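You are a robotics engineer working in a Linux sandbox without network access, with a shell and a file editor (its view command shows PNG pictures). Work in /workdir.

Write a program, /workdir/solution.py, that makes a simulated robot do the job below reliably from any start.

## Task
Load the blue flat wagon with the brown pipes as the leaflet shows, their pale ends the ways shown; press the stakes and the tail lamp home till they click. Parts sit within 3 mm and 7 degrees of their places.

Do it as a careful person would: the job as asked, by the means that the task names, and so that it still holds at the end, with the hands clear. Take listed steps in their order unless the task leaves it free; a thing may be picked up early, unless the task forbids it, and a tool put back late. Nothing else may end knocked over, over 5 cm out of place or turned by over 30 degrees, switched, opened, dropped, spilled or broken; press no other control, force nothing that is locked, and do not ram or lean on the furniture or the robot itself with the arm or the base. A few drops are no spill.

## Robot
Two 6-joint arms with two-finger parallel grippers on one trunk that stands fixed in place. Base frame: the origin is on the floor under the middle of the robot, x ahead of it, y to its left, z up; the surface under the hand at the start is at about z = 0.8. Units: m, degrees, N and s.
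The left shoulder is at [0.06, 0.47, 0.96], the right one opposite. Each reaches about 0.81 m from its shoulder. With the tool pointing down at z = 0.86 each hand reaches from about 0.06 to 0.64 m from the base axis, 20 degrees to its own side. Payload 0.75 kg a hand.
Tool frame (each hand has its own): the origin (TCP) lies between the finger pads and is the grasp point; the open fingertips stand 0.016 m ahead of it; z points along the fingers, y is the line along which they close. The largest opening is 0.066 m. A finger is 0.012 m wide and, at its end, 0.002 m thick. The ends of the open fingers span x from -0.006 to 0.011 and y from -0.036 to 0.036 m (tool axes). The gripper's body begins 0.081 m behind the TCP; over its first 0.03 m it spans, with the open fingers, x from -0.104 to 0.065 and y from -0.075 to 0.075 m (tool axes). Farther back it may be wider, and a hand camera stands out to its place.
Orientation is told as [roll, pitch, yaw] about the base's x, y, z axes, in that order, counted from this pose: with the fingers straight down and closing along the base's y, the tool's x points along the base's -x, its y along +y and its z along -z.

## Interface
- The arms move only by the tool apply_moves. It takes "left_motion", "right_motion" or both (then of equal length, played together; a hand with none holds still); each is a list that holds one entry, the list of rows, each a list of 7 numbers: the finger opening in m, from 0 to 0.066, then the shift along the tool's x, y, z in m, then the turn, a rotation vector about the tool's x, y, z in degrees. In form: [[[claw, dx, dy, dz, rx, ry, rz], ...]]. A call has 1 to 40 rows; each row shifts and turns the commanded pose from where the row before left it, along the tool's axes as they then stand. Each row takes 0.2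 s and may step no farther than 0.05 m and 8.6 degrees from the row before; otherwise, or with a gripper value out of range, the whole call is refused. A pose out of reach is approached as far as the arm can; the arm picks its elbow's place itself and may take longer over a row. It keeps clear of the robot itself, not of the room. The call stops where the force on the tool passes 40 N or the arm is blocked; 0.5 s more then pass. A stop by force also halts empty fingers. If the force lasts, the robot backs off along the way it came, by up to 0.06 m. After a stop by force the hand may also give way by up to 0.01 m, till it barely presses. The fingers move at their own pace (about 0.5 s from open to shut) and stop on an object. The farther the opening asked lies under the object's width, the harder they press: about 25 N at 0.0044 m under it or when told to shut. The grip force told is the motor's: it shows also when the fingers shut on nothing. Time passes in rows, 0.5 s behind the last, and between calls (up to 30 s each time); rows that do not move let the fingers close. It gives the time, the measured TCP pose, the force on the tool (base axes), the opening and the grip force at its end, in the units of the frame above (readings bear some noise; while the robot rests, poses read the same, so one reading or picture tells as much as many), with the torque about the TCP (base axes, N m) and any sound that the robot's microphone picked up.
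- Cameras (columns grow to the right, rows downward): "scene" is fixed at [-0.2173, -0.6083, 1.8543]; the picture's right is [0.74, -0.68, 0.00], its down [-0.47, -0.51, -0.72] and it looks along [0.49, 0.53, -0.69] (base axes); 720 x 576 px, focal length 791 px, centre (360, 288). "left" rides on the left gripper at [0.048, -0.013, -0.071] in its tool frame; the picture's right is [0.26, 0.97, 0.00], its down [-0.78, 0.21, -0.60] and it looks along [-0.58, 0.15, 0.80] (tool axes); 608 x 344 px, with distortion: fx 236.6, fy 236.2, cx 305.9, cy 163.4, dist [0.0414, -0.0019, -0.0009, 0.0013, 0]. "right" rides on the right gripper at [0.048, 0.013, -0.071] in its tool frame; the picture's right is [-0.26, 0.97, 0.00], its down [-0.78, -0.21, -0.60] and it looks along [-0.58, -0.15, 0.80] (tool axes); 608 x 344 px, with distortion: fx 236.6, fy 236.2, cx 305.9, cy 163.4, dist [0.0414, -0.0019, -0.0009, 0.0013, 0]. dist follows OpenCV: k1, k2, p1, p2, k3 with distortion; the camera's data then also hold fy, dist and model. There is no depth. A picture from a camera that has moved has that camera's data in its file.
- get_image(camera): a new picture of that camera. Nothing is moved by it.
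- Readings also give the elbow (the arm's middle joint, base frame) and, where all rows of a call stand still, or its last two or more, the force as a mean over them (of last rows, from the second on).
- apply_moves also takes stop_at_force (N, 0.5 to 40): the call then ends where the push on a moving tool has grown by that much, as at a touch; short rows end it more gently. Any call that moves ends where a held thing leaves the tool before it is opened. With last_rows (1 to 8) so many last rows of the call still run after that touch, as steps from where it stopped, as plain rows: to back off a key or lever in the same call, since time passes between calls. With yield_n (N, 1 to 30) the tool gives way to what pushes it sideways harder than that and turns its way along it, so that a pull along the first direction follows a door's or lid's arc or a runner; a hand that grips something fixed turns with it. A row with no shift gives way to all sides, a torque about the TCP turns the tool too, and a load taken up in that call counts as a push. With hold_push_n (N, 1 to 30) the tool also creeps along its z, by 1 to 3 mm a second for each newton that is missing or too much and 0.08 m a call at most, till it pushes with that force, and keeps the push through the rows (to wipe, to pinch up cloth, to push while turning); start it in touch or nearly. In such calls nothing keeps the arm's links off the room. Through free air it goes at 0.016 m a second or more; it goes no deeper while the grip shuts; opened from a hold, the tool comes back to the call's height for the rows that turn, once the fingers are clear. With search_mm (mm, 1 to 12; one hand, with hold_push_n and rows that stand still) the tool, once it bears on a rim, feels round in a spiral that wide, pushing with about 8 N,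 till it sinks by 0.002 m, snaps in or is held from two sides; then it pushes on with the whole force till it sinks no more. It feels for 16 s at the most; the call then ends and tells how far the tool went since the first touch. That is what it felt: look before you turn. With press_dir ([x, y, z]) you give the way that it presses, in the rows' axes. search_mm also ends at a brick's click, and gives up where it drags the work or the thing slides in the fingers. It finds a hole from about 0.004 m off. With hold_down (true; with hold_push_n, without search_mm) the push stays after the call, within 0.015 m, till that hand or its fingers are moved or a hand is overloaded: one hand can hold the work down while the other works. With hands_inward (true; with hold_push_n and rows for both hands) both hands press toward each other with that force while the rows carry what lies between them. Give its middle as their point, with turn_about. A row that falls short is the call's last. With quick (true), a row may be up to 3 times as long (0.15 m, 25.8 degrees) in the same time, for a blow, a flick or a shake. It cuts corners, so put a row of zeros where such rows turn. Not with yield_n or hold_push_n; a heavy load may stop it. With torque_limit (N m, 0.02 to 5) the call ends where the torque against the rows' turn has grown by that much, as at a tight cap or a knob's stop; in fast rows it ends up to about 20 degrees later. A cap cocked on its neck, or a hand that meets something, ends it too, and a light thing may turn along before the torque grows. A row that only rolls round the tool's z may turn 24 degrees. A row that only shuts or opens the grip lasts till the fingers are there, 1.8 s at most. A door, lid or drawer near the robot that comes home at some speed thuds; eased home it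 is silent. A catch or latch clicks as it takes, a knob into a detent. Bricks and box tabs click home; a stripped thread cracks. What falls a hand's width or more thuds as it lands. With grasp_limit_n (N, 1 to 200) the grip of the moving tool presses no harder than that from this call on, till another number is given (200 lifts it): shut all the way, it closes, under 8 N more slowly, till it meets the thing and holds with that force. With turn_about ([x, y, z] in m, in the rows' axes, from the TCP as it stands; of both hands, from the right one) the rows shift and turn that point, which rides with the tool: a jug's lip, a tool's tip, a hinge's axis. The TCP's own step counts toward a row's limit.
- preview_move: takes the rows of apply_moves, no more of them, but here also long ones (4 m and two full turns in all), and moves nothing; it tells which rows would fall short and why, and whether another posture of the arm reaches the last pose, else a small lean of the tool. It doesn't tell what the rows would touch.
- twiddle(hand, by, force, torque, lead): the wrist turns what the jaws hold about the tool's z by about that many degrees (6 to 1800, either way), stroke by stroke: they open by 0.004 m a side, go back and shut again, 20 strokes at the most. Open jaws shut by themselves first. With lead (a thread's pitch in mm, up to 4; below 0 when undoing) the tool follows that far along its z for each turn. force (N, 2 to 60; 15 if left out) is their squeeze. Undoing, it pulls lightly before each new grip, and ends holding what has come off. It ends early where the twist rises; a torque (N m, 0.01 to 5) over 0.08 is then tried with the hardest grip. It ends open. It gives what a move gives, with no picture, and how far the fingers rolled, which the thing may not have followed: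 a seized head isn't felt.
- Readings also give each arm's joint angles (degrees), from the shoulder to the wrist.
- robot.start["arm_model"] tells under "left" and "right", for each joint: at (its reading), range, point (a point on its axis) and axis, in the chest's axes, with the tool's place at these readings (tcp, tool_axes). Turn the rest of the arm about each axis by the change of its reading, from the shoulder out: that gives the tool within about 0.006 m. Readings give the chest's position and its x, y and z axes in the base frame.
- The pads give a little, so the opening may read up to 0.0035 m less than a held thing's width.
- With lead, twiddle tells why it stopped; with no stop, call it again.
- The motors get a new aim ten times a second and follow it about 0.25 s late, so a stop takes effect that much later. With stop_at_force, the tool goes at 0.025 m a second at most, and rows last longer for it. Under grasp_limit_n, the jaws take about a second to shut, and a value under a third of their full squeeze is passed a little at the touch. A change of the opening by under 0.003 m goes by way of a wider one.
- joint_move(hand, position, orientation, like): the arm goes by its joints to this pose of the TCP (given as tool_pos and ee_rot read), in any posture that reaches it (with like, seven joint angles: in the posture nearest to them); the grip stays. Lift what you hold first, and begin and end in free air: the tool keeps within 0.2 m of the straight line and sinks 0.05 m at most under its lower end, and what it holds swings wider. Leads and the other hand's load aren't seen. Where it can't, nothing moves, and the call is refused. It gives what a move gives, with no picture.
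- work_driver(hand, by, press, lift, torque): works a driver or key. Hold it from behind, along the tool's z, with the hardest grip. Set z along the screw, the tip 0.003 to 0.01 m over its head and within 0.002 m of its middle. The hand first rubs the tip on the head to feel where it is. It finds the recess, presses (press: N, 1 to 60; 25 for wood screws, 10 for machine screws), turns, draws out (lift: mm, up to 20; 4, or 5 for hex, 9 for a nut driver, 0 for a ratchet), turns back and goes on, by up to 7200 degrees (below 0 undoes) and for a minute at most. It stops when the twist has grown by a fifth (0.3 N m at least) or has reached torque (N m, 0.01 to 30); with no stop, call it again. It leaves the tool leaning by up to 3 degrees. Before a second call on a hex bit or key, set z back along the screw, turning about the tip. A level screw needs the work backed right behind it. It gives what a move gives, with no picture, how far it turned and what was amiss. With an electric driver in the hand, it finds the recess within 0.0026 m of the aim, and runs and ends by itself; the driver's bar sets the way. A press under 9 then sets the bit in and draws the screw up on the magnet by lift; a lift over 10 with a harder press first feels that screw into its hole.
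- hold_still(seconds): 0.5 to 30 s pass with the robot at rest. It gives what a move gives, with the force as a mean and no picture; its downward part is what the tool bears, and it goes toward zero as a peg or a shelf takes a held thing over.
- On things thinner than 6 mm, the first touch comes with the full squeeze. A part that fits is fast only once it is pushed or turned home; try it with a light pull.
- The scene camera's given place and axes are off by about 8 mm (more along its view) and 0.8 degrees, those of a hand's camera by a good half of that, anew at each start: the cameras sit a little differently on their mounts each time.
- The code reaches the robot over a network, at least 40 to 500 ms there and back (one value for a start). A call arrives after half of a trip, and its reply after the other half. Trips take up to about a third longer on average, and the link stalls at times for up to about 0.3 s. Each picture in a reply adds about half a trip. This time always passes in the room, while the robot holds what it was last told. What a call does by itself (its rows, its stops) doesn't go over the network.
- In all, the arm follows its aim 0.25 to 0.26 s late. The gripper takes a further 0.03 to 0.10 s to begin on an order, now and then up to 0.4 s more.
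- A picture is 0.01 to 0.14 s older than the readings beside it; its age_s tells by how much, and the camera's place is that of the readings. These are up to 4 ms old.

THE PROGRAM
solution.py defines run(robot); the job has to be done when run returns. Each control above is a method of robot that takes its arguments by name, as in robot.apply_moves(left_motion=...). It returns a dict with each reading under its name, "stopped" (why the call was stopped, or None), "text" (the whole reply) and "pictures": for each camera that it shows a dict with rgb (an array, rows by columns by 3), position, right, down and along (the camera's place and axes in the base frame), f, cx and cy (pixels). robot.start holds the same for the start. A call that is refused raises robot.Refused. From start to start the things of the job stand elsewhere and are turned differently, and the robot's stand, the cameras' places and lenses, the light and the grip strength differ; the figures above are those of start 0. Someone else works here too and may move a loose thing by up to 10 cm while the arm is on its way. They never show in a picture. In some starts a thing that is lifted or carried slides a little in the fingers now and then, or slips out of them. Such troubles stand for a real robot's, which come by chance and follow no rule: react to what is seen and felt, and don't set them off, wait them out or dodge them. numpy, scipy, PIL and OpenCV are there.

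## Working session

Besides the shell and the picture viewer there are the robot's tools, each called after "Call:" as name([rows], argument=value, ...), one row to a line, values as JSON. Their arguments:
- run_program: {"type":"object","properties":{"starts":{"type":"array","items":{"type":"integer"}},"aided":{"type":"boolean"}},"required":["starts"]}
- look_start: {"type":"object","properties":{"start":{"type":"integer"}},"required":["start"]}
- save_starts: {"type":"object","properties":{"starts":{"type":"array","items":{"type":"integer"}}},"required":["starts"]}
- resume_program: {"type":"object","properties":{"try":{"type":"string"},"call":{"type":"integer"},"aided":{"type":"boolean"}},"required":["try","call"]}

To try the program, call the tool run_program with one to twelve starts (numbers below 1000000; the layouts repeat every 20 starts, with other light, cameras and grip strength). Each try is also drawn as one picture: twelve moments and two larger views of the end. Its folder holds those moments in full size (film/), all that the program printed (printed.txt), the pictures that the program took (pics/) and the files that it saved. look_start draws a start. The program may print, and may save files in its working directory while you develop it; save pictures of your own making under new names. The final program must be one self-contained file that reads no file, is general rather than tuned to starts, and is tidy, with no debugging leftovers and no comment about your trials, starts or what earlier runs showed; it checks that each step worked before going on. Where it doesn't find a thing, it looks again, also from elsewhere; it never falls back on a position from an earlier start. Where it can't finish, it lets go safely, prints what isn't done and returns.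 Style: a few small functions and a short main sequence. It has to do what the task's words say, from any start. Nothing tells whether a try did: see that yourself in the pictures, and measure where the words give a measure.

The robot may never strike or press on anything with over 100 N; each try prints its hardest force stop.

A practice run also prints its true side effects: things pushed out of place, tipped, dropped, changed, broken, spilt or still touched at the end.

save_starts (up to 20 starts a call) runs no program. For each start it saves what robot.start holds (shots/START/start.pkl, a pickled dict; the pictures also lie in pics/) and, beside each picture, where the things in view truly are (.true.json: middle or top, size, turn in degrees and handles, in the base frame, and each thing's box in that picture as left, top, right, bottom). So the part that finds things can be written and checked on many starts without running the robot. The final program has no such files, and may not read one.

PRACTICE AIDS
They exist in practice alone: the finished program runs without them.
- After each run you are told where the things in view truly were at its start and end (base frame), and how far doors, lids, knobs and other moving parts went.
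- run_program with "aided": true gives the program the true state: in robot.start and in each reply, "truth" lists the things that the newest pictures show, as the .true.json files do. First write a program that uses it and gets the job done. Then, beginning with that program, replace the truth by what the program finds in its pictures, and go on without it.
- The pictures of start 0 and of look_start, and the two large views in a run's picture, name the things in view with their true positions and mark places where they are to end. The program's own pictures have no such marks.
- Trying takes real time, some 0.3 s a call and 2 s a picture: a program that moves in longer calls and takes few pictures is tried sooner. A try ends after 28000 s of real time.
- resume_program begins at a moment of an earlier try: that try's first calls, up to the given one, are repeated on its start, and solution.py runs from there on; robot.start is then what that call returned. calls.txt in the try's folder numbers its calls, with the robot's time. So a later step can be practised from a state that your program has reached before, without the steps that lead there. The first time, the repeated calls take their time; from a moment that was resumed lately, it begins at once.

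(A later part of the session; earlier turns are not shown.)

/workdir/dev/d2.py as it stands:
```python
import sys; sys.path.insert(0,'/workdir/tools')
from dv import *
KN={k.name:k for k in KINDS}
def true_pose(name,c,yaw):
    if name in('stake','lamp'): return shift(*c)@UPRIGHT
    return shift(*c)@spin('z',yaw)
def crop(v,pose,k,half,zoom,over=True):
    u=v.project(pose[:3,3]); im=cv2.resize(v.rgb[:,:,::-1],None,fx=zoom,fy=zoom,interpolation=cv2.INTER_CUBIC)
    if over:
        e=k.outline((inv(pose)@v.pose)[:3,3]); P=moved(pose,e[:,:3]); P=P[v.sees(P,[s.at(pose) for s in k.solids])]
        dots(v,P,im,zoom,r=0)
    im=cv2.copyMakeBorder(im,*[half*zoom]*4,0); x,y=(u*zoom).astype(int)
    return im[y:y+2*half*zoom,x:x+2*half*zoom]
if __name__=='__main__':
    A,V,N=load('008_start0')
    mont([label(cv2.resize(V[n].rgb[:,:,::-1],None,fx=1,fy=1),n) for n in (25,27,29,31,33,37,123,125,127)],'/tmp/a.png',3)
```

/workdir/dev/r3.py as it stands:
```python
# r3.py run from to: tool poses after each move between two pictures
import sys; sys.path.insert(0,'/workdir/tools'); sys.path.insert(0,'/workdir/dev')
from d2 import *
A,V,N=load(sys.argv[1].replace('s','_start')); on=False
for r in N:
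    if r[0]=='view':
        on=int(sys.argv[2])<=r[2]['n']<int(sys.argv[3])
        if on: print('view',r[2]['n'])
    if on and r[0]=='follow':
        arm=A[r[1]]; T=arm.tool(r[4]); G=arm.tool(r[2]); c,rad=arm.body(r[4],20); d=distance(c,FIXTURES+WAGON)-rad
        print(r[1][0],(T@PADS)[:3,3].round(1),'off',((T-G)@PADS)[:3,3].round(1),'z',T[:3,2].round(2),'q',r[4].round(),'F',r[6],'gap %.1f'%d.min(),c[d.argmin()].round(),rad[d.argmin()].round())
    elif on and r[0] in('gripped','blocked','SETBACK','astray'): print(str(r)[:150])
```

```bash
cd /workdir; ls runs/036_start133/film runs/036_start133/pics | head -30; grep -nE "^(19[0-9]|20[0-9]|21[0-9]) " runs/036_start133/log.txt | cut -c1-190 | head -50; python dev/r3.py 036_start133 194 206
```

```text
runs/036_start133/film:
00_0s.png
01_68s.png
02_176s.png
03_298s.png
04_500s.png
05_770s.png
06_1182s.png
07_1462s.png
08_1801s.png
09_2217s.png
10_2880s.png
11_3537s.png

runs/036_start133/pics:
000_left.json
000_left.png
000_right.json
000_right.png
000_scene.json
000_scene.png
005_left.json
005_left.png
007_left.json
007_left.png
010_left.json
010_left.png
012_left.json
012_left.png
015_left.json
169:190 593 view left [-155.76 427.27 240.47] [0.13 -0.24 -0.96]
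170:190 593 spot 0 280
171:190 593 route 3 0.43
172:194 610 view left [27.75 -5.47 145.61] [0.68 0.34 -0.65]
173:194 610 before pipe [0.22 -0.17 0.01] 0.75 0.46
174:203 627 gripped 0.00 5 [2.64 0.68 -0.79] [0.70 1.30 6.80]
175:206 633 SETBACK the fingers did not get the pipe
176:210 656 view left [23.87 61.26 230.36] [0.06 -0.36 -0.93]
177:212 659 view left [15.20 77.57 216.81] [0.05 -0.08 -1.00]
178:214 663 view left [26.03 12.70 202.38] [0.00 -0.57 -0.82]
179:216 666 view left [-0.10 74.12 279.75] [-0.24 -0.21 -0.95]
180:216 666 found pipe [141.55 -65.58 9.93] [0.06 1.00 -0.01] 0.00 0.88 0.59 0.76
181:216 666 pinch left 1002.50 0.00 [55.80 -93.25 0.00 -75.60 16.80] 30.48 0.36 14.36
182:216 666 pinch right 1000.00 0.00 [-66.85 -93.49 0.01 70.68 8.60] 26.42 0.12 14.62
183:216 666 plan pipe left 1003.15 True [0.00 0.00 0.00] [141.55 -65.58 9.93] [-19.00 0.00 120.80] [-0.00 1.00 -0.00]
184:216 666 plan stake left 3.10 True [0.00 0.00 -0.00] [-142.02 137.83 40.48] [-38.00 -42.00 92.00] [-0.00 1.00 0.00]
185:219 688 view left [-248.03 162.86 189.71] [0.81 -0.20 -0.55]
186:219 688 before stake [1.04 0.47 -0.73] 0.71 1.00Traceback (most recent call last):
  File "/workdir/dev/r3.py", line 4, in <module>
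    A,V,N=load(sys.argv[1].replace('s','_start')); on=False
          ~~~~^^^^^^^^^^^^^^^^^^^^^^^^^^^^^^^^^^^
  File "/workdir/tools/dv.py", line 21, in load
    s=int(run.split('start')[1]); A={h:Arm(Stub(s),h) for h in('left','right')}; V={}; N=notes(run)
ValueError: invalid literal for int() with base 10: 'tart133'
```

View /workdir/runs/036_start133/film.png

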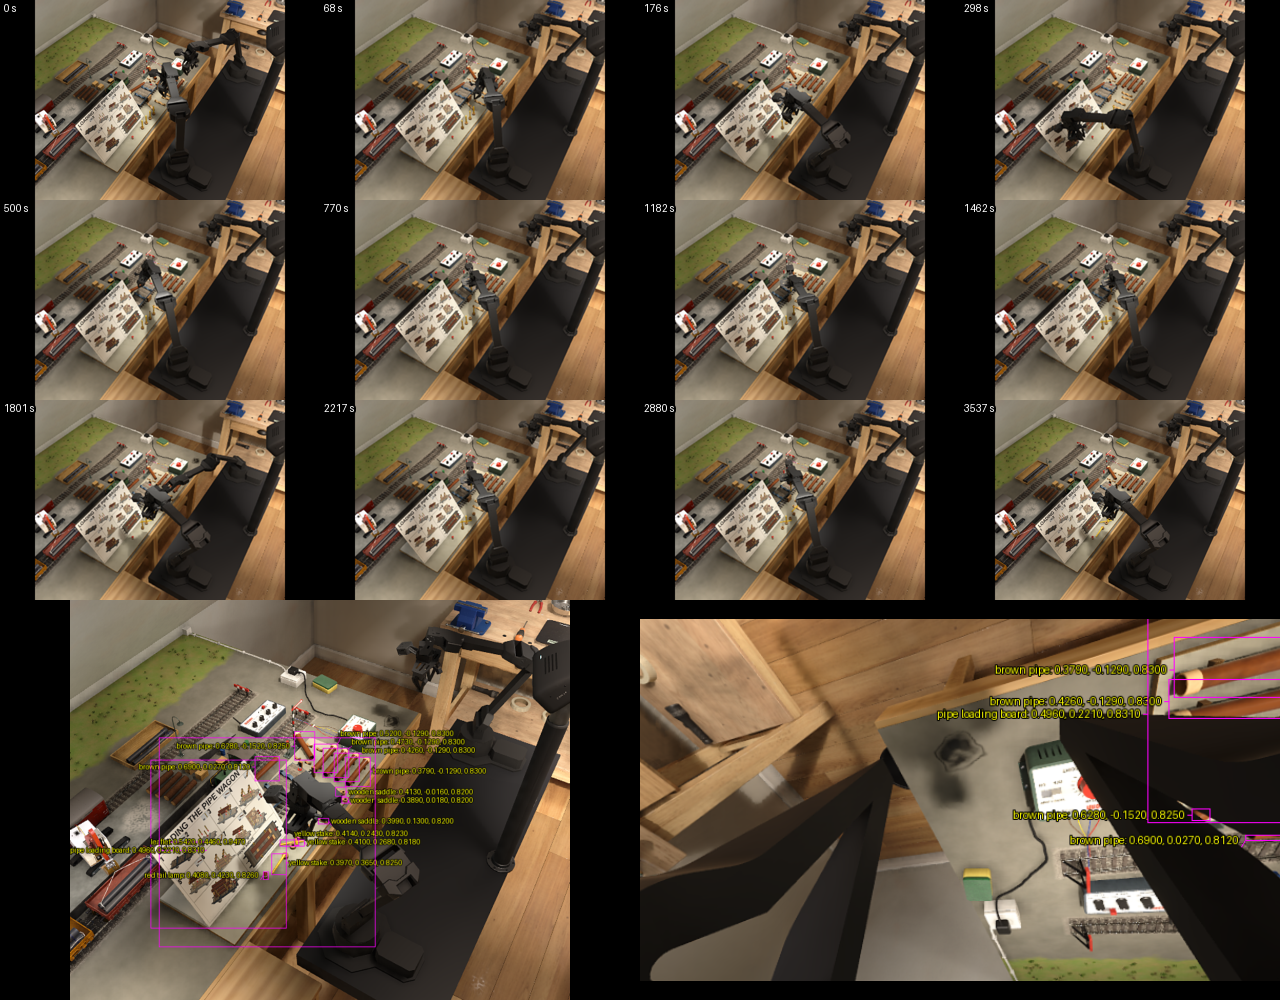

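```bash
cd /workdir; cat dev/ov2.py | head -40; python dev/r3.py 036s133 194 206; python dev/ov2.py 2 2 130 036s133:194 036s133:230 036s133:232 036s133:239; grep -E " (wagon|calibrated) " runs/036_start133/log.txt | cut -c1-200
```

```text
import sys; sys.path.insert(0,'/workdir/tools'); sys.path.insert(0,'/workdir/dev')
from d2 import *
# ov2.py cols zoom half run:n ...   crops round the overlaid part
cols=int(sys.argv[1]); k=float(sys.argv[2]); h=int(sys.argv[3]); ims=[]; C={}
for a in sys.argv[4:]:
    run,n=a.split(':'); n=int(n); run=run.replace('s','_start')
    if run not in C: C[run]=load(run)
    A,V,N=C[run]; O={r[1]:r for r in N if r[0]=='overlay'}
    n=max(m for m in V if m<=n); v=V[n]; v.pose=v.pose0; im=cv2.resize(v.rgb[:,:,::-1],None,fx=k,fy=k,interpolation=cv2.INTER_CUBIC); c=np.array([304,172])
    if n in O:
        _,_,name,pose,W=O[n]; p=Part(KN[name],pose); r=int(k>2.9)
        dots(v,p.edges(v,[],np.eye(4))[0][:,:3],im,k,r=r); c=v.project(pose[:3,3])
        if W is not None: P=moved(W,WAGON_OUTLINE[:,:3]); dots(v,P[v.sees(P,WAGON+p.solids())],im,k,(255,0,255),r)
    hy=min(h*3//4,172); x,y=int(np.clip(c[0],h,608-h)),int(np.clip(c[1],hy,344-hy))
    ims.append(label(im[int((y-hy)*k):int((y-hy)*k)+int(2*hy*k),int((x-h)*k):int((x-h)*k)+int(2*h*k)].copy(),a))
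mont(ims,'/tmp/a.png',cols)
view 194
l [101.1  20.5  53.5] off [1.3 1.2 4.8] z [ 0.47 -0.21 -0.86] q [32. 54. 45. -5. 50. 75.] F [-6.9  3.7  3.1] gap -2.0 [-246.  228.  273.] 42.0
l [115.   16.2  23.9] off [1.1 3.5 1.5] z [ 0.47 -0.21 -0.86] q [32. 61. 36. -5. 52. 75.] F [-5.3  3.5  2. ] gap -2.0 [-233.  222.  236.] 42.0
l [115.6  14.9  23. ] off [1.  2.5 1.8] z [ 0.47 -0.21 -0.86] q [32. 62. 35. -5. 52. 75.] F [-0.6  1.9  2.1] gap -2.0 [-233.  221.  234.] 42.0
l [115.6  15.   22.7] off [1.5 3.8 2.4] z [ 0.47 -0.21 -0.86] q [32. 62. 35. -5. 52. 75.] F [-5.8  6.3  4.5] gap -2.0 [-233.  221.  234.] 42.0
l [115.6  14.7  22.3] off [1.9 4.7 2.8] z [ 0.47 -0.21 -0.86] q [32. 62. 34. -5. 52. 74.] F [-9.3  7.1  4.9] gap -2.0 [-232.  221.  232.] 42.0
l [116.8  14.2  23. ] off [3.6 5.4 4.1] z [ 0.47 -0.21 -0.86] q [32. 62. 34. -5. 53. 75.] F [-7.8  7.5  5.5] gap -2.0 [-232.  220.  231.] 42.0
l [117.3  13.8  22.7] off [5.2 5.9 4.8] z [ 0.47 -0.2  -0.86] q [32. 63. 33. -6. 52. 75.] F [-6.4  6.   6.7] gap -2.0 [-232.  220.  230.] 42.0
('gripped', 0.0, 5, array([ 2.64,  0.68, -0.79]), array([0.7, 1.3, 6.8]))
l [117.6  12.9  20.1] off [ 0.3 -0.2 -0.2] z [ 0.48 -0.21 -0.85] q [32. 63. 34. -6. 52. 75.] F [ 6.1 -4.4  2.8] gap -2.0 [-232.  219.  230.] 42.0
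l [104.   19.9  51.2] off [ 1.8 -0.4  2.4] z [ 0.48 -0.2  -0.85] q [33. 55. 44. -7. 50. 75.] F [10.6 -6.8 -1.7] gap -2.0 [-245.  226.  270.] 42.0
('SETBACK', 'the fingers did not get the pipe')
l [ 41.   29.1 138. ] off [-0.3 -0.   9.2] z [ 0.45  0.13 -0.88] q [  42.   51.   33.  -24.   81. -104.] F [-2.9  3.7 -1.6] gap -2.0 [-277.  196.  286.] 42.0
6 8 calibrated left [-494.46 370.85 145.67 -1.70 0.13 -0.02 -0.11 0.12 1.80 0.01 -0.01 0.03 -0.01 -0.01 -0.07] [0.15]
8 16 wagon [6.01 9.95 -1.34 0.40 -1.57 0.71] 356.98 0.62
8 16 calibrated left [-481.50 375.67 144.83 -0.01 -0.07 -0.29 0.16 0.85 3.19 -0.12 0.36 0.19 -0.24 -0.10 -0.13] [0.56 0.48]
10 21 wagon [-0.32 0.00 -0.14 0.10 -0.27 -0.09] 296.24 0.65
10 21 calibrated left [-480.86 377.06 145.79 0.03 0.20 -0.62 0.34 0.96 3.31 -0.15 0.03 0.26 -0.27 -0.18 -0.13] [0.62 0.37 0.20]
12 26 wagon [0.12 -0.12 0.15 -0.12 -0.16 0.09] 326.07 0.61
12 26 calibrated left [-480.37 377.28 145.87 0.07 0.19 -0.57 0.36 0.97 3.32 -0.05 -0.10 0.29 -0.27 -0.22 -0.13] [0.61 0.34 0.36 0.48]
15 40 wagon [0.52 0.08 -0.15 0.17 -0.29 -0.06] 331.97 0.65
15 40 calibrated left [-480.03 377.41 145.28 0.10 0.11 -0.57 0.39 1.01 3.39 -0.14 -0.37 0.26 -0.28 -0.26 -0.14] [0.58 0.35 0.19 0.64 0.64]
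17 44 wagon [-0.20 -0.03 0.03 -0.09 -0.22 -0.09] 335.01 0.62
17 44 calibrated left [-480.25 376.93 145.36 0.04 0.13 -0.59 0.40 1.04 3.34 -0.21 -0.28 0.31 -0.28 -0.25 -0.13] [0.62 0.39 0.26 0.74 0.73 0.79]
19 48 wagon [0.17 0.30 0.51 0.16 0.05 -0.09] 299.04 0.58
19 48 calibrated left [-480.36 376.72 145.25 0.04 0.10 -0.57 0.38 1.04 3.36 -0.24 -0.47 0.36 -0.31 -0.24 -0.13] [0.60 0.32 0.38 0.80 0.68 0.87 0.69]
21 54 wagon [-0.02 -0.23 0.13 -0.03 -0.28 -0.04] 305.73 0.57
21 54 calibrated left [-480.47 376.49 145.59 0.01 0.15 -0.58 0.38 1.04 3.33 -0.34 -0.35 0.28 -0.31 -0.20 -0.13] [0.67 0.34 0.36 0.82 0.80 0.81 0.87 0.80]
23 60 wagon [0.23 0.44 0.07 0.15 -0.43 0.00] 339.24 0.58
23 60 calibrated left [-480.38 376.56 145.16 0.02 0.12 -0.58 0.37 1.05 3.35 -0.30 -0.32 0.20 -0.30 -0.22 -0.13] [0.66 0.43 0.42 0.86 0.84 0.83 0.91 0.82 1.45]
39 102 calibrated right [-493.42 -555.99 146.21 -0.67 0.14 0.22 -4.78 0.36 0.42 0.01 0.01 -0.03 0.09 -0.17 0.02] [0.53]
41 107 wagon [9.27 -8.81 3.45 0.40 -1.14 -0.74] 349.60 0.60
41 107 calibrated right [-479.96 -556.24 145.02 1.07 -0.08 0.14 -5.08 1.49 1.91 0.15 -0.39 0.32 0.08 -0.13 0.08] [0.52 0.12]
43 112 wagon [0.07 1.52 0.41 -0.19 0.08 0.19] 309.99 0.67
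43 112 calibrated right [-481.42 -557.37 146.18 1.09 0.35 -0.49 -5.14 1.89 2.06 -0.62 0.53 0.65 -0.11 -0.04 0.08] [0.84 0.53 0.70]
45 117 wagon [-0.77 0.36 1.32 0.12 -0.07 0.14] 322.09 0.63
45 117 calibrated right [-480.98 -559.47 145.41 1.31 0.18 -0.13 -5.30 1.43 2.33 -0.83 1.59 0.81 0.09 0.05 0.09] [0.91 1.06 1.16 0.96]
48 132 wagon [-0.75 -0.10 -0.41 0.20 -0.15 -0.08] 315.28 0.64
48 132 calibrated right [-480.96 -559.54 146.69 1.28 0.34 -0.22 -5.30 1.42 2.23 -0.49 0.87 0.88 0.03 0.06 0.09] [0.76 1.08 1.61 1.28 0.61]
50 136 wagon [-0.90 -0.43 -0.63 -0.01 0.08 0.01] 341.40 0.58
50 136 calibrated right [-481.73 -559.19 147.17 1.22 0.52 -0.47 -5.32 1.52 2.20 -0.54 1.08 0.86 0.10 0.08 0.09] [0.92 0.70 1.62 1.57 0.86 0.48]
52 140 wagon [1.32 0.10 0.39 -0.14 -0.47 -0.01] 329.99 0.57
52 140 calibrated right [-481.39 -559.92 146.95 1.26 0.61 -0.61 -5.26 1.55 2.24 -0.21 1.19 0.68 0.14 -0.03 0.09] [1.15 0.73 1.52 1.75 0.93 0.79 1.21]
```

View /tmp/a.png

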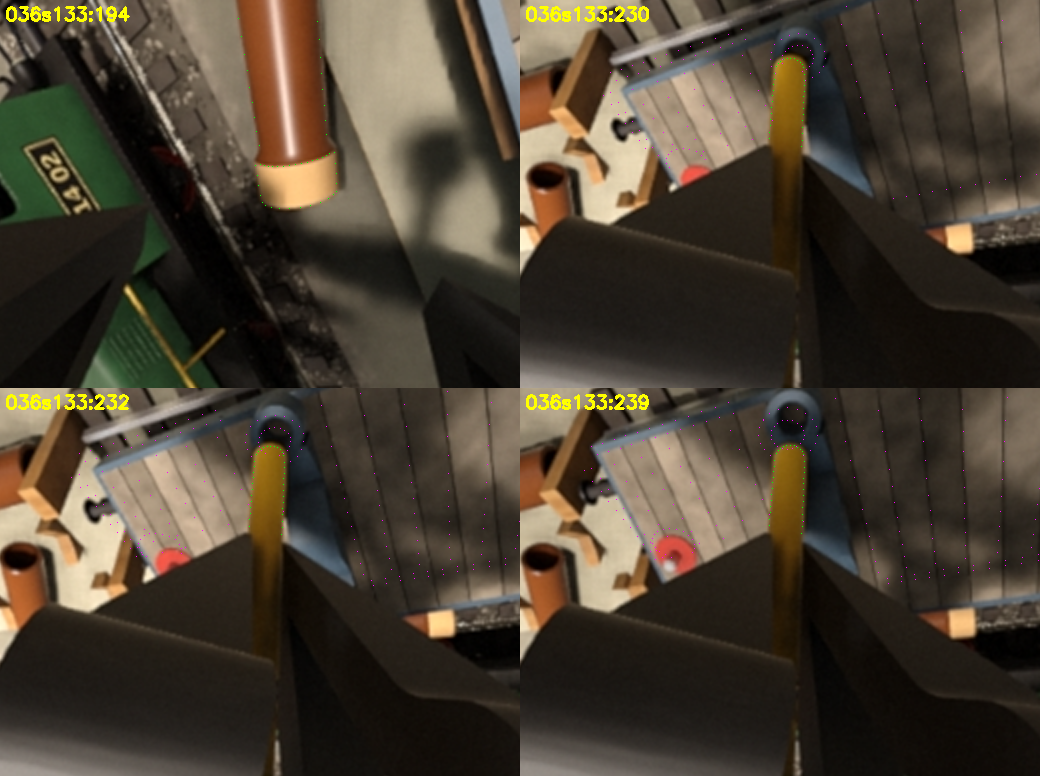

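```bash
cd /workdir; cat src/d_scene.py src/f_motion.py
```

```text
# ---------------------------------------------------------------- the wagon and its surroundings

BOARD_HEIGHT = 814.0
DECK, SOCKET_TOP, STAKE_TOP = 51.4, 63.0, 132.0
SOCKETS = [(-38, -42), (38, -42), (38, 42), (-38, 42)]
PIN = (0, -99)
BOARD = ((-188, 99), (-314, 560))
CRADLES = [(-162 + 47 * number, -224) for number in range(6)]
LEAFLET = Solid(shift(-19, 342, 128) @ spin("y", 30) @ shift(x=2), (4, 213, 151))
WAGON = [box((-44.5, 44.5), (-111, 111), (36, DECK)), box((-36, 36), (-124, 124), (0, 46)),
         *[post(x, y, 7, DECK, SOCKET_TOP) for x, y in SOCKETS],
         *[box((-32, 32), (y - 6, y + 6), (DECK, 57)) for y in (-42, 42)],
         *[box((-7, 7), (y - 6, y + 6), (DECK, 63)) for y in (-42, 42)],
         post(*PIN, 2, DECK, 63)]
GROUND = [box((-230, 900), (-900, 900), (-100, 0)),
          *[box((x - 13, x + 13), (y + d - 4, y + d + 4), (0, 10)) for x, y in CRADLES for d in (-42, 42)]]
FIXTURES = [*GROUND, LEAFLET, box((10, 130), (135, 550), (0, 160)),
            *[box((s * 44, s * 57), (-21, 21), (0, 48)) for s in (-1, 1)],
            *[box((-34, 34), (s * 124, s * 134), (0, 52)) for s in (-1, 1)],
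            post(121, -231, 9, 0, 205), box((110, 130), (-300, -215), (170, 205)),
            box((100, 128), (-240, -162), (0, 6)), box((108, 138), (-222, -156), (0, 66)),
            box((-115, 5), (-480, -338), (0, 75)),
            box((160, 230), (-110, 150), (0, 110))]
GRID_STEP = 3.0
GRID = np.stack(np.meshgrid(np.arange(-186, 150, GRID_STEP), np.arange(-330, 560, GRID_STEP), 0), -1)[:, :, 0]
OPEN_GROUND = GRID[distance(GRID + 5 * Z, FIXTURES + WAGON) > 0]


def wagon_outline():
    edges = [circle((*PIN, 52.2), 8, RED)]
    for s in (-1, 1):
        for low, high in ((-105, -55), (-30, 30), (55, 105)):
            edges += [line((s * 41.4, low, DECK), (s * 41.4, high, DECK), s * X, BLUE, 12),
                      line((s * 44.5, low, DECK), (s * 44.5, high, DECK), -s * X, BLUE, 12)]
        edges += [line((-40, s * 108, DECK), (40, s * 108, DECK), s * Y, BLUE, 18),
                  line((-40, s * 111, DECK), (40, s * 111, DECK), -s * Y, BLUE, 18)]
    for x, y in SOCKETS:
        edges += [circle((x, y, SOCKET_TOP), 4.2, DARK), circle((x, y, SOCKET_TOP), 7.5, BLUE)]
    edges += [line((-40, y, DECK), (40, y, DECK), Y, SEAM, 12) for y in range(-100, 101, 10)
              if abs(y) != 40]
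    return np.vstack(edges)


WAGON_OUTLINE = wagon_outline()


def fit_wagon(view, solids, spread, guess=np.eye(4), blurs=COARSE, stakes=()):
    points = moved(guess, WAGON_OUTLINE[:, :3])
    steep = unit(view.pose[:3, 3] - points)[:, 2] > 0.25
    edges = [WAGON_OUTLINE[steep & view.sees(points, [solid.at(guess) for solid in solids])]]
    edges += [stake.edges(view, solids, np.eye(4))[0] for stake in stakes]
    return Fit([(view, np.vstack(edges))], guess, spread, blurs)


def search_wagon(view, centre, reach):
    """Fits the wagon, which may be anywhere within `reach` of a point."""
    colour = view.logarithm()
    colour -= np.median(colour[view.free > 0], 0)
    lit = view.free * (view.rgb.max(2) > 35)
    blue = cv2.GaussianBlur(np.clip((colour[..., 2] - colour[..., 0] - 0.15) / 0.3, 0, 1) * lit, (0, 0), 1.5)
    red = cv2.GaussianBlur(np.clip((colour[..., 0] - colour[..., 1] - 0.4) / 0.3, 0, 1) * lit, (0, 0), 1.5)
    frame = [(x, y, 59) for x in range(-40, 41, 10) for y in (-42, 42)]
    frame += [(x, y, DECK) for x in (-43, 43) for y in range(-100, 101, 25)]
    frame += [(x, y, DECK) for x in (-30, 0, 30) for y in (-110, 110)]
    planks = [(x, y, DECK) for x in (-25, 0, 25) for y in (-90, -65, -20, 0, 20, 65, 90)]
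    span = np.arange(-reach, reach + 1, 6)
    x, y, z, yaw = combinations(centre[0] + span, centre[1] + span, (-20, 0, 20), np.arange(-12, 13, 4))
    poses = shift(x, y, z) @ spin("z", yaw)
    poses = poses[sample(blue, view.project(moved(poses, np.array(frame[6:12])))).mean(1) > 0.15]
    if not len(poses):
        return None
    score = sum(weight * sample(image, view.project(moved(poses, np.array(points))), cv2.BORDER_CONSTANT).mean(1)
                for image, points, weight in ((blue, frame, 1), (blue, planks, -1), (red, [(*PIN, 53)], 0.15)))
    fits = []
    for guess in poses[np.argsort(-score)[:6]]:
        for tilt in ((0, 0), (5, 0), (-5, 0), (0, 5), (0, -5)):
            fit = fit_wagon(view, (), (20, 20, 20, 5, 5, 5), guess @ shift(z=DECK) @ twist((0, 0, 0, *tilt, 0)) @ shift(z=-DECK))
            fits.append(fit_wagon(view, (), (20, 20, 20, 5, 5, 5), fit.pose, FINE))
    best = max(fits, key=lambda fit: fit.support * fit.share)
    note("search", untwist(best.pose), best.support, best.share, score.max())  # DBG
    return best if best.support > 60 and best.share > 0.35 else None


# ---------------------------------------------------------------- moving among things

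def clearance(arm, q, solids, opening=None):
    """The least gap between solids and the arm with what it holds."""
    centres, radii = arm.body(q, opening or max(arm.opening, arm.width))
    if arm.load:
        load = arm.load_balls()
        centres = np.concatenate([centres, moved(arm.tool(q), load[:, :3])], -2)
        radii = np.r_[radii, load[:, 3]]
    return np.minimum((distance(centres, solids, 70.0) - radii).min(-1), 28)


def between(arm, start, end, step=5.0):
    """Joint readings on the way to `end`, so close that no part of the hand skips a step."""
    tools = arm.tool(np.linspace(start, end, 6))
    change = untwist(inv(tools[:-1]) @ tools[1:])
    length = (norm(change[:, :3]) + 2.5 * norm(change[:, 3:])).sum()
    return np.linspace(start, end, int(length / step) + 2)[1:]


def straight(arm, start, end, step=4.0):
    """Joint readings that take the tool along a straight line."""
    change = untwist(inv(start) @ end)
    count = int((norm(change[:3]) + 2 * norm(change[3:])) / step) + 1
    return arm.solve(start @ twist(np.outer(np.arange(1, count + 1) / count, change)))


def branch_out(arm, goal, is_free):
    """Grows ways from both ends, first straight up and then ever more at random, until they meet."""
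    trees, chance = ([[arm.q]], [[goal]]), np.random.default_rng(0)
    for attempt in range(1200):
        own, other = trees[attempt % 2], trees[1 - attempt % 2]
        slack, wildness = min(attempt / 700, 0.6), np.clip((attempt - 8) / 30, 0, 1)
        branch = own[int(len(own) * chance.random() ** (0.6 * wildness + 1e-6))]
        step, turn = wildness * chance.normal(size=(2, 3))
        step = unit(Z + 1.5 * step) * (35 + 30 * wildness * chance.uniform(-1, 1))
        via = arm.solve(shift(*step) @ arm.tool(branch[-1]) @ twist((0, 0, 0, *(7 * turn))))
        if not np.isnan(via[0]) and is_free(branch[-1], via, slack):
            own.append(branch + [via])
            for mate in (other[-1], min(other, key=lambda way: norm(way[-1] - via))):
                if is_free(via, mate[-1], slack):
                    return (own[-1] + mate[::-1])[::-1 if attempt % 2 else 1], slack
    raise Setback("there is no free way")


def route(arm, goal, solids, margin):
    """Joint readings on a way that keeps clear of solids, less so only near its ends."""
    ends = np.array([arm.q, goal])
    end_gaps, end_places = clearance(arm, ends, solids) - 1.5, arm.tool(ends)[:, :3, 3]

    def is_free(start, end, slack):
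        path = between(arm, start, end)
        for q in (path[::-6], path):
            wanted = np.minimum(margin, (end_gaps + 0.15 * norm(arm.tool(q)[:, None, :3, 3] - end_places)).min(1))
            if (clearance(arm, q, solids) < wanted - slack * np.maximum(wanted, 3)).any():
                return False
        return True

    stops, slack = ([arm.q, goal], 0) if is_free(arm.q, goal, 0) else branch_out(arm, goal, is_free)
    legs = []
    while len(stops) > 1:
        far = next(k for k in range(len(stops) - 1, 0, -1) if k == 1 or is_free(stops[0], stops[k], slack))
        legs.append(between(arm, stops[0], stops[far]))
        stops = stops[far:]
    note("route", len(legs), slack) if slack > 0.1 else None  # DBG
    return legs


def travel(arm, goal, solids, margin=16.0):
    """Moves to joint readings, slowly where things are near."""
    if np.isnan(goal[0]):
        raise Setback("the place is out of reach")
    rows = []
    for path in route(arm, goal, solids, margin):
        gaps, index = clearance(arm, path, solids), -1
        while index < len(path) - 1:
            ahead = gaps[max(index - 4, 0):index + 10].min()
            index += int(np.clip(min(ahead / 4, (len(path) - index) / 2, len(rows) + 2), 1, 7))
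            rows.append(path[index])
    arm.follow(np.array(rows))


def viewpoints(arm, target, ranges, solids, margin=16.0):
    """Joint readings from which the camera has a point in the clear part of its picture."""
    length, heading, tilt, roll = combinations(ranges, np.arange(0, 360, 30), (4, 16, 28, 40, 52), np.arange(0, 360, 20))
    eye = arm.mount[:3, 3]
    sight = shift(*eye) @ spin("z", 15 * arm.side) @ spin("y", -20)
    tool = (shift(*target) @ spin("z", heading) @ spin("y", 180 - tilt) @ spin("z", roll)
            @ shift(z=-length) @ inv(sight))
    q = arm.solve(tool)
    usable = ~np.isnan(q[:, 0]) & (abs(q[:, 3]) < 70) & (abs(q[:, 5]) < 150) & (q[:, 4] > 20) & (q[:, 2] > 32)
    q, tilt = q[usable], tilt[usable]
    free = clearance(arm, q, solids) >= margin
    return q[free], tilt[free]


def steepest_viewpoint(arm, target, length, solids):
    """How awkward the best view of a point from about `length` away is, and its joint readings."""
    q, tilt = viewpoints(arm, target, length, solids)
    if not len(q):
        return np.inf, np.full(6, np.nan)
    costs = tilt + 0.1 * norm(q - arm.q) + 0.1 * abs(q[:, 3])
    return costs.min(), q[costs.argmin()]


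def look_at(arm, target, length, solids):
    travel(arm, steepest_viewpoint(arm, target, length, solids)[1], solids)
    return arm.look()


def rest(arm, solids):
    """Draws the arm back to its own side."""
    goal = joints(arm.side, shift(210, 70 * arm.side, 130) @ spin("y", 180))
    if norm(goal - arm.q) > 5:
        travel(arm, goal, solids)


def find_wagon(arm, other):
    """The arm's first sighting of the wagon, from where it starts or from further places."""
    views = []
    known = other.errors[:2] - other.shoulder[:2] if other.sightings else None
    for x, y, lean in ((None, None, None), (270, 100, 15), (270, 40, 25), (300, 160, 0), (250, -20, 10)):
        if x is not None:
            goal = joints(arm.side, shift(*((x, y - 130 * (arm.side + 1) / 2, 1080) - arm.shoulder)) @ spin("y", 180 - lean))
            arm.follow(between(arm, arm.q, goal, 25))
        views.append(arm.look())
        if len(views) < 2 or not arm.find_fingers(views):
            continue
        for view in views[::-1]:
            arm.locate(view)
            fit = search_wagon(view, (500, 100), 250) if known is None else search_wagon(view, -known, 70)
            if fit:
                arm.errors[:2] -= fit.pose[:2, 3]
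                seen = inv(view.pose) @ fit.pose
                arm.locate(view)
                fit.pose = view.pose @ seen
                arm.calibrate(view, fit)
                return views
    raise Setback(f"the {arm.name} camera does not find the wagon")


def calibrate(arm, views, solids, count):
    """Looks at the wagon from postures as unlike as can be; returns the pictures."""
    for number in range(count):
        ranges = (300,) if number == 0 else (220, 280) if number < 3 else (150, 200, 260)
        q, tilt = viewpoints(arm, (0, -15, DECK), ranges, solids, 27 if number < 3 else 20)
        if not len(q):
            continue
        used = np.array([sighting[0] for sighting in arm.sightings])
        novelty = norm((q[:, None] - used) * (3, 1.5, 1, 1, 1, 0.6)).min(1)
        choice = np.argmax(np.minimum(novelty, 25 + 20 * number) - 0.8 * tilt - 0.1 * norm(q - arm.q))
        travel(arm, q[choice], solids, 20)
        view = arm.look()
        views.append(view)
        fit = search_wagon(view, (0, 0), 36) if number < 3 else fit_wagon(view, WAGON, (5, 5, 5, 2, 2, 2))
        if fit:
            fit = fit_wagon(view, WAGON + [LEAFLET], (20, 20, 20, 5, 5, 5), fit.pose, FINE)
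            note("wagon", untwist(fit.pose), fit.support, fit.share)  # DBG
            if fit.support > 60 and fit.share > 0.35:
                arm.calibrate(view, fit)
    return views
```

```bash
cd /workdir; cat src/c_arm.py; cat dev/d2.py tools/dv.py
```

```text
# ---------------------------------------------------------------- the arms

UPPER_ARM, FOREARM, HAND = np.array([59.55, 0, 300]), 300.0, 199.7
JOINT_LOW = np.array([-170, -95, 24, -170, 7, -172])
JOINT_HIGH = np.array([80, 68, 148, 170, 122, 172])
WIDE_OPEN, FULL_SQUEEZE = 66.0, 200
# A finger's section by its z in the tool frame: z, its two ends in x, its inner and outer face.
FINGER = np.array([(-62, -24, 32, 4, 24), (-30, -17, 22, 4, 19.5), (-12, -11, 14.5, 2.5, 14.1),
                   (16, -1.1, 8.4, 0, 2.3)])


def links(side, q):
    """The poses of elbow, wrist and tool, from the shoulder."""
    q = np.moveaxis(q, -1, 0)
    elbow = spin("z", side * q[0]) @ spin("y", q[1]) @ shift(*UPPER_ARM) @ spin("y", q[2] - 90)
    wrist = elbow @ shift(x=FOREARM) @ spin("x", side * q[3]) @ spin("y", q[4])
    return elbow, wrist, wrist @ spin("x", side * q[5]) @ spin("y", 90) @ shift(z=HAND)


def joints(side, tool):
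    """The joint angles that come nearest to a tool pose given from the shoulder."""
    x, y, z = np.moveaxis(tool[..., :3, 3] - HAND * tool[..., :3, 2], -1, 0)
    span, upper = np.sqrt(x * x + y * y + z * z), norm(UPPER_ARM)
    crank, heading = np.degrees(np.arctan2(UPPER_ARM[0], UPPER_ARM[2])), np.degrees(np.arctan2(y, x))
    lift = np.arccos(np.clip((upper ** 2 + span ** 2 - FOREARM ** 2) / (2 * upper * span), -1, 1))
    bend = np.arccos(np.clip((span ** 2 - upper ** 2 - FOREARM ** 2) / (2 * upper * FOREARM), -1, 1))
    lean, bend = np.degrees(np.arctan2(np.hypot(x, y), z) - lift) - crank, np.degrees(bend) + crank
    m = spin("y", 90 - lean - bend) @ spin("z", -heading) @ tool @ spin("y", -90)
    wrist = np.degrees([side * np.arctan2(m[..., 1, 0], -m[..., 2, 0]),
                        np.arccos(np.clip(m[..., 0, 0], -1, 1)),
                        side * np.arctan2(m[..., 0, 1], m[..., 0, 2])])
    return np.stack([side * heading, lean, bend, *wrist], -1)


def finger_section(z):
    return [np.interp(z, FINGER[:, 0], column) for column in FINGER.T[1:]]


def finger_outline(width):
    edges = []
    for s in (-1, 1):
        y = s * width / 2
        edges += [line((8.42, y + s * 2.3, 16), (14.15, y + s * 14.11, -12), -X, DARK, 24),
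                  line((7.5, y, 16), (0, y, 16), s * Y, DARK, 10),
                  line((-1.12, y, 16), (-15.45, y + s * 3.77, -25), X, DARK, 30)]
    return np.vstack(edges)


def hand_balls(side):
    """Balls that fill the shut hand: x, y, z, radius, and which way each goes as the hand opens."""
    balls = []
    for z in (15, 13, 10.5, 7, 2, -4, -11, -19, -28, -38, -49, -60):
        low, high, inner, outer = finger_section(z)
        r = (outer - inner) / 2
        for x in np.linspace(low + 0.8 * r, high - 0.8 * r, 3):
            balls += [(x, s * (inner + r), z, r, s) for s in (-1, 1)]
    balls += [(x, y, -92, 22, 0) for x in (-12, 16) for y in np.linspace(-60, 60, 6)]
    balls += [(55, 13 * side, -77, 17, 0), (45, 13 * side, -100, 20, 0)]
    balls += [(x, 0, z, 28, 0) for x in (-82, -55) for z in (-108, -128)]
    balls += [(0, 0, z, 39, 0) for z in (-130, -160, -190)]
    return np.array(balls)


class Joints:
    """Learns how far each joint rests from its aim, by its load and the way it last moved."""

    def __init__(self):
        self.gain = np.array([(0, 0, 0.33, 0), (2.6, 0, 0.35, 1.1), (3.4, 0, 0.4, 1.1),
                              (6, 0, 0.25, 2), (6, 0, 0.25, 2), (0, 0, 0.3, 0)])
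        self.doubt = np.array([np.diag(np.square([s, 0.2, 0.12, s / 2])) for s in (0, 1, 1, 6, 6, 0)])

    @staticmethod
    def terms(side, q, way):
        elbow, wrist, tool = links(side, q[..., None, :] + np.vstack([np.zeros(6), 0.01 * np.eye(6)]))
        height = 0.3 * elbow[..., 2, 3] + 0.4 * wrist[..., 2, 3] + 0.3 * tool[..., 2, 3]
        load = np.degrees(height[..., :1] - height[..., 1:]) / 10
        return np.stack([load, np.ones_like(load), -way + 0 * load, -way * abs(load)], -1)

    def lag(self, side, q, way):
        return (self.terms(side, q, way) * self.gain).sum(-1)

    def learn(self, side, q, way, lag):
        for j, terms in enumerate(self.terms(side, q, way)):
            doubt = self.doubt[j] + np.diag(np.square([0, 0.02, 0.015, 0]))
            gain = doubt @ terms / (terms @ doubt @ terms + 0.2 ** 2)
            if way[j]:
                self.gain[j] += gain * np.clip(lag[j] - terms @ self.gain[j], -1, 1)
                self.doubt[j] = doubt - np.outer(gain, terms @ doubt)


class Arm:
    """One arm with its camera, and what it has learnt about its own errors."""

    def __init__(self, robot, name):
        self.robot, self.name, self.side = robot, name, -1 if name == "left" else 1
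        start = robot.start
        self.shoulder = np.round(1000 * np.array(start["chest position"])) + (60, -470 * self.side, 0)
        self.aim, self.command, self.has_clicked = None, None, False
        self.opening, self.squeeze = WIDE_OPEN, FULL_SQUEEZE
        self.read(start)
        self.soft, self.balls, self.sightings = Joints(), hand_balls(self.side), []
        self.given_mount = inv(links(self.side, self.q)[2]) @ self.told_camera(start["pictures"][name])
        self.mount = self.given_mount
        # The shoulder's place, the offsets of the joints and a small twist of the hand.
        self.errors = np.r_[self.shoulder - (0, 0, BOARD_HEIGHT), np.zeros(12)]
        # What it holds, posed in the tool frame: as last seen, as it is expected to sit, and as
        # it would sit if the pads had not turned it.
        self.load, self.hold, self.unturned = None, None, None
        self.failed_holds = []
        self.tint, self.last_view = None, None

    def read(self, reply):
        turn = Rotation.from_euler("xyz", reply[self.name + "_ee_rot"], degrees=True).as_matrix()
        tool = shift(*(1000 * np.array(reply[self.name + "_tool_pos"]) - self.shoulder))
        tool[:3, :3] = turn * (-1, 1, -1)
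        self.q = joints(self.side, tool)
        self.width, self.posture = 1000 * reply[self.name + "_width"], reply[self.name + "_joint angles"]
        self.has_clicked |= any(sound in str(reply.get("heard")) for sound in ("snap", "click"))
        self.force, self.reply = np.array(reply[self.name + "_contact_force"]), reply  # DBG

    def told_camera(self, picture):
        pose = shift(*(1000 * np.array(picture["position"]) - self.shoulder))
        axes = np.array([picture["right"], picture["down"], picture["along"]]).T
        pose[:3, :3] = Rotation.from_matrix(axes).as_matrix()
        return pose

    def tool(self, q=None, errors=None):
        q, errors = self.q if q is None else q, self.errors if errors is None else errors
        return shift(*errors[:3]) @ links(self.side, q + errors[3:9])[2] @ twist(errors[9:])

    def solve(self, tool, reserve=0.0):
        """The joint readings that put the tool at a pose; NaN where the arm cannot."""
        q = joints(self.side, shift(*-self.errors[:3]) @ tool @ inv(twist(self.errors[9:])))
        q = q - self.errors[3:9]
        return np.where(((q > JOINT_LOW + reserve) & (q < JOINT_HIGH - reserve)).all(-1, keepdims=True), q, np.nan)

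    def body(self, q, opening):
        """Centres and radii of balls that fill hand and arm."""
        elbow, wrist, _ = links(self.side, q + self.errors[3:9])
        hand = moved(self.tool(q), self.balls[:, :3] + np.multiply.outer(opening / 2, self.balls[:, 4:] * Y))
        forearm = moved(elbow, np.outer(np.linspace(0, FOREARM, 7), X))
        upper = elbow[..., None, :3, 3] * np.linspace(0.3, 0.85, 4)[:, None]
        limbs = np.concatenate([forearm, upper], -2) + self.errors[:3]
        return np.concatenate([hand, limbs], -2), np.r_[self.balls[:, 3], np.full(11, 42)]

    def load_balls(self):
        return np.vstack([part.balls() for part in (self.load, self.unturned) if part])

    def take_command(self):
        """Gives the arm an aim that is known exactly, where it stands."""
        self.aim = self.q - self.soft.lag(self.side, self.q, 0)
        self.command = pose = links(self.side, self.aim)[2]
        turn = Rotation.from_matrix(pose[:3, :3] * (-1, 1, -1)).as_euler("xyz", degrees=True)
        self.read(self.robot.joint_move(hand=self.name, orientation=turn.tolist(), like=list(self.posture),
                                        position=((pose[:3, 3] + self.shoulder) / 1000).tolist()))

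    def send(self, aims, **options):
        """Plays joint aims as rows; what the robot's rounding takes from a row goes into the next."""
        rows = []
        for pose in links(self.side, aims)[2]:
            step = untwist(inv(self.command) @ pose)
            for left in range(int(max(norm(step[:3]) / 49, norm(step[3:]) / 8.5)) + 1, 0, -1):
                step = untwist(inv(self.command) @ pose) / left
                step = np.r_[step[:3].round(1), step[3:].round(3)]
                self.command = self.command @ twist(step)
                rows.append([self.opening / 1000, *(step[:3] / 1000), *step[3:]])
        for first in range(0, len(rows), 40):
            motion = {self.name + "_motion": [np.array(rows[first:first + 40]).tolist()]}
            reply = self.robot.apply_moves(**motion, **options)
            self.read(reply)
            if reply["stopped"]:
                self.take_command()
                raise Setback(f"the {self.name} arm was stopped ({reply['stopped']})")
        self.aim = aims[-1]

    def grip(self, opening, squeeze=FULL_SQUEEZE):
        if (opening, squeeze) != (self.opening, self.squeeze):
            options = {"grasp_limit_n": squeeze} if squeeze != self.squeeze else {}
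            self.opening, self.squeeze = opening, squeeze
            self.send(np.array([self.aim] * 3), **options)

    def follow(self, path, touching=False):
        """Moves along joint readings, one a row, aiming past the joints' sag and friction."""
        if np.isnan(path).any():
            raise Setback("the place is out of reach")
        ways, last, way = [], self.q, np.zeros(6)
        for q in path:
            moving = abs(q - last) > 0.03
            way, last = np.where(moving, np.sign(q - last), way), np.where(moving, q, last)
            ways.append(way)
        self.send(path - self.soft.lag(self.side, path, np.array(ways)))
        note("follow", self.name, path[-1], way, self.q, self.aim, self.force, self.reply[self.name + "_ft_torque"], touching, None)  # DBG
        if not touching:
            astray = abs(self.q - path[-1]).max()
            self.soft.learn(self.side, self.q, way, self.q - self.aim)
            if astray > 3:
                note("astray", self.name, self.q - path[-1], self.force)  # DBG
                self.take_command()
            if astray > 7:
                raise Setback(f"the {self.name} arm did not get where it was sent")

    def look(self):
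        picture = self.robot.get_image(camera=self.name)["pictures"][self.name]
        view = View(picture, joints(self.side, self.told_camera(picture) @ inv(self.given_mount)), self.width)
        self.locate(view)
        self.last_view = view
        note("view", self.name, view)  # DBG
        return view

    def locate(self, view, fingers=(-1, 1)):
        """Gives a picture its pose and masks the fingers in it."""
        view.pose = self.mount
        view.free[:] = 0
        view.free[3:-3, 3:-3] = 1
        for s in fingers:
            for levels in ((16, -12), (-12, -30), (-30, -45)):
                corners = [(x, s * (view.width / 2 + y), z) for z in levels for section in [finger_section(z)]
                           for x in section[:2] for y in section[2:]]
                hull = cv2.convexHull(np.clip(view.project(np.array(corners)), -3e3, 3e3).astype(np.int32))
                cv2.fillConvexPoly(view.free, hull, 0)
                cv2.polylines(view.free, [hull], True, 0, 6)
        view.pose = self.tool(view.q) @ self.mount

    def find_fingers(self, views):
        """Finds how the camera sits on the hand from the fingers, which stay dark in all pictures."""
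        mean = np.mean([view.rgb for view in views], 0).astype(np.float32)
        view = View({**views[0].lens, "rgb": np.minimum(mean, 130) + 25}, None, WIDE_OPEN)
        view.pose = self.given_mount
        edges = finger_outline(WIDE_OPEN)
        light = cv2.GaussianBlur(np.minimum(mean.max(2), 110), (0, 0), 1)
        places = np.stack(combinations(*[np.arange(-20, 20.1, step) for step in (1, 1, 2)]), -1)
        pixels, inward = view.project(edges[::2, :3] + places[:, None]), trace(view, edges[::2], np.eye(4))[3]
        contrast = (sample(light, pixels - 3 * inward) - sample(light, pixels + 3 * inward)).mean(1)
        fit = max((Fit([(view, edges)], shift(*place), (5, 5, 5, 0.4, 0.4, 0.4))
                   for place in places[np.argsort(-contrast)[:8]]), key=lambda fit: fit.share)
        note("fingers", self.name, untwist(fit.pose), fit.share)  # DBG
        self.mount = inv(fit.pose) @ self.given_mount
        note("mount", self.name, self.mount)  # DBG
        return fit.share > 0.62

    def calibrate(self, view, fit):
        """Adds a sighting of the wagon and fits the arm's errors to all sightings."""
        floor = np.diag(np.square([0.25, 0.25, 0.25, 0.1, 0.1, 0.1]))
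        whiten = np.linalg.cholesky(np.linalg.inv(fit.covariance + floor)).T
        self.sightings.append((view.q, inv(view.pose) @ fit.pose, whiten))
        q, wagon, whiten = map(np.array, zip(*self.sightings))
        usual = np.r_[self.errors[:2], self.shoulder[2] - BOARD_HEIGHT, np.zeros(12)]
        spread = np.r_[100, 100, 6, np.full(6, 2.5), np.full(3, 2.0), np.full(3, 0.5)]

        def misfit(errors):
            return np.einsum("nij,nj->ni", whiten, untwist(self.tool(q, errors) @ self.mount @ wagon))

        for round_ in range(6):
            now = misfit(self.errors)
            weight = 1 / np.sqrt(1 + (round_ > 1) * np.square(now).sum(1, keepdims=True) / 25)
            slopes = [(weight * (misfit(self.errors + 0.01 * e) - now)).ravel() * 100 for e in np.eye(15)]
            system = np.vstack([np.transpose(slopes), np.diag(1 / spread)])
            wanted = np.r_[-(weight * now).ravel(), (usual - self.errors) / spread]
            self.errors = self.errors + np.linalg.lstsq(system, wanted, rcond=None)[0]
        self.locate(view)
        note("calibrated", self.name, self.errors, norm(now))  # DBG


import sys; sys.path.insert(0,'/workdir/tools')
from dv import *
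KN={k.name:k for k in KINDS}
def true_pose(name,c,yaw):
    if name in('stake','lamp'): return shift(*c)@UPRIGHT
    return shift(*c)@spin('z',yaw)
def crop(v,pose,k,half,zoom,over=True):
    u=v.project(pose[:3,3]); im=cv2.resize(v.rgb[:,:,::-1],None,fx=zoom,fy=zoom,interpolation=cv2.INTER_CUBIC)
    if over:
        e=k.outline((inv(pose)@v.pose)[:3,3]); P=moved(pose,e[:,:3]); P=P[v.sees(P,[s.at(pose) for s in k.solids])]
        dots(v,P,im,zoom,r=0)
    im=cv2.copyMakeBorder(im,*[half*zoom]*4,0); x,y=(u*zoom).astype(int)
    return im[y:y+2*half*zoom,x:x+2*half*zoom]
if __name__=='__main__':
    A,V,N=load('008_start0')
    mont([label(cv2.resize(V[n].rgb[:,:,::-1],None,fx=1,fy=1),n) for n in (25,27,29,31,33,37,123,125,127)],'/tmp/a.png',3)
import sys,pickle,glob,os,time
sys.path.insert(0,'/workdir/tools')
from mont import mont
src=''.join(open(f).read() for f in sorted(glob.glob('/workdir/src/[a-w]_*.py')))
def note(*a): pass
exec(compile(src,'/tmp/lib_src.py','exec')); open('/tmp/lib_src.py','w').write(src)
np.set_printoptions(suppress=True,linewidth=200,precision=2)
Wm={0:(.492,.096),1:(.492,.096),4:(.492,.096),6:(.492,.096),7:(.492,.096),12:(.492,.096),18:(.492,.096),2:(.542,.146),15:(.542,.146),3:(.442,.096),5:(.442,.096),9:(.442,.096),10:(.442,.096),16:(.442,.096),8:(.542,.196),11:(.592,.096),13:(.542,.096),14:(.442,.146),19:(.442,.146),17:(.492,.146)}
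def origin(s): return np.r_[Wm[s%20],.814]*1000
def notes(run):
    out=[]; f=open(f'/workdir/runs/{run}/notes.pkl','rb')
    while True:
        try: out.append(pickle.load(f))
        except EOFError: return out
class Stub:
    def __init__(s,n): s.start=pickle.load(open(f'/workdir/shots/{n%20}/start.pkl','rb'))
def mkview(d):
    v=View(d,d['q'],d['width']); v.pose=d['pose']; v.n=d['n']; v.truth=d['truth']; return v
def load(run,final=True):
    """arms (with last calibration) and views {call number: view}"""
    s=int(run.split('start')[1]); A={h:Arm(Stub(s),h) for h in('left','right')}; V={}; N=notes(run)
    for r in N:
        if r[0]=='calibrated': A[r[1]].errors=r[2]
        if r[0]=='mount': A[r[1]].mount=r[2]
        if r[0]=='view':
            v=mkview(r[2]); v.arm=r[1]; V[v.n]=v; v.pose0=v.pose
    for v in V.values():
        A[v.arm].locate(v)
        if not final: v.pose=v.pose0
    return A,V,N
def dots(v,pts,im=None,k=2,col=(0,255,0),r=1):
    if im is None: im=cv2.resize(v.rgb[:,:,::-1],None,fx=k,fy=k,interpolation=cv2.INTER_CUBIC)
    for u in v.project(np.reshape(pts,(-1,3))):
        if abs(u).max()<3000: cv2.circle(im,tuple(((u+.5)*k-.5).round().astype(int).tolist()),r,col,-1)
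    return im
def wire(v,solids,im=None,k=2,col=(0,255,0)):
    if im is None: im=cv2.resize(v.rgb[:,:,::-1],None,fx=k,fy=k,interpolation=cv2.INTER_CUBIC)
    for s in solids:
        L=[]; t=np.linspace(-1,1,24)
        if s.is_round:
            for z in(-1,1): L.append(np.c_[np.cos(t*np.pi),np.sin(t*np.pi),t*0+z])
            for a,b in((1,0),(0,1),(-1,0),(0,-1)): L.append(np.c_[t*0+a,t*0+b,t])
        else:
            for i in range(3):
                for a in(-1,1):
                    for b in(-1,1): L.append(np.roll(np.c_[t,t*0+a,t*0+b],i,1))
        for l in L:
            P=moved(s.pose,l*s.half); c=(P-v.pose[:3,3])@v.pose[:3,:3]; P=P[(c[:,2]>10)&(norm(c[:,:2])<2*c[:,2])]
            if len(P)>1: cv2.polylines(im,[((v.project(P)+.5)*k-.5).round().astype(np.int32)],False,col,1)
    return im
def label(im,t): cv2.putText(im,str(t),(5,20),0,0.6,(0,255,255),2); return im
from truth import things
def true_parts(s,L=None):
    out=[]
    for t in (L or things(s%20)):
        k=t['name'].split()[-1]
        if k in('pipe','stake','saddle','lamp') and 'centre' in t: out.append((k,np.array(t['centre'])*1000-origin(s),t['yaw']+90*(k=='saddle'),t))
    return out
```

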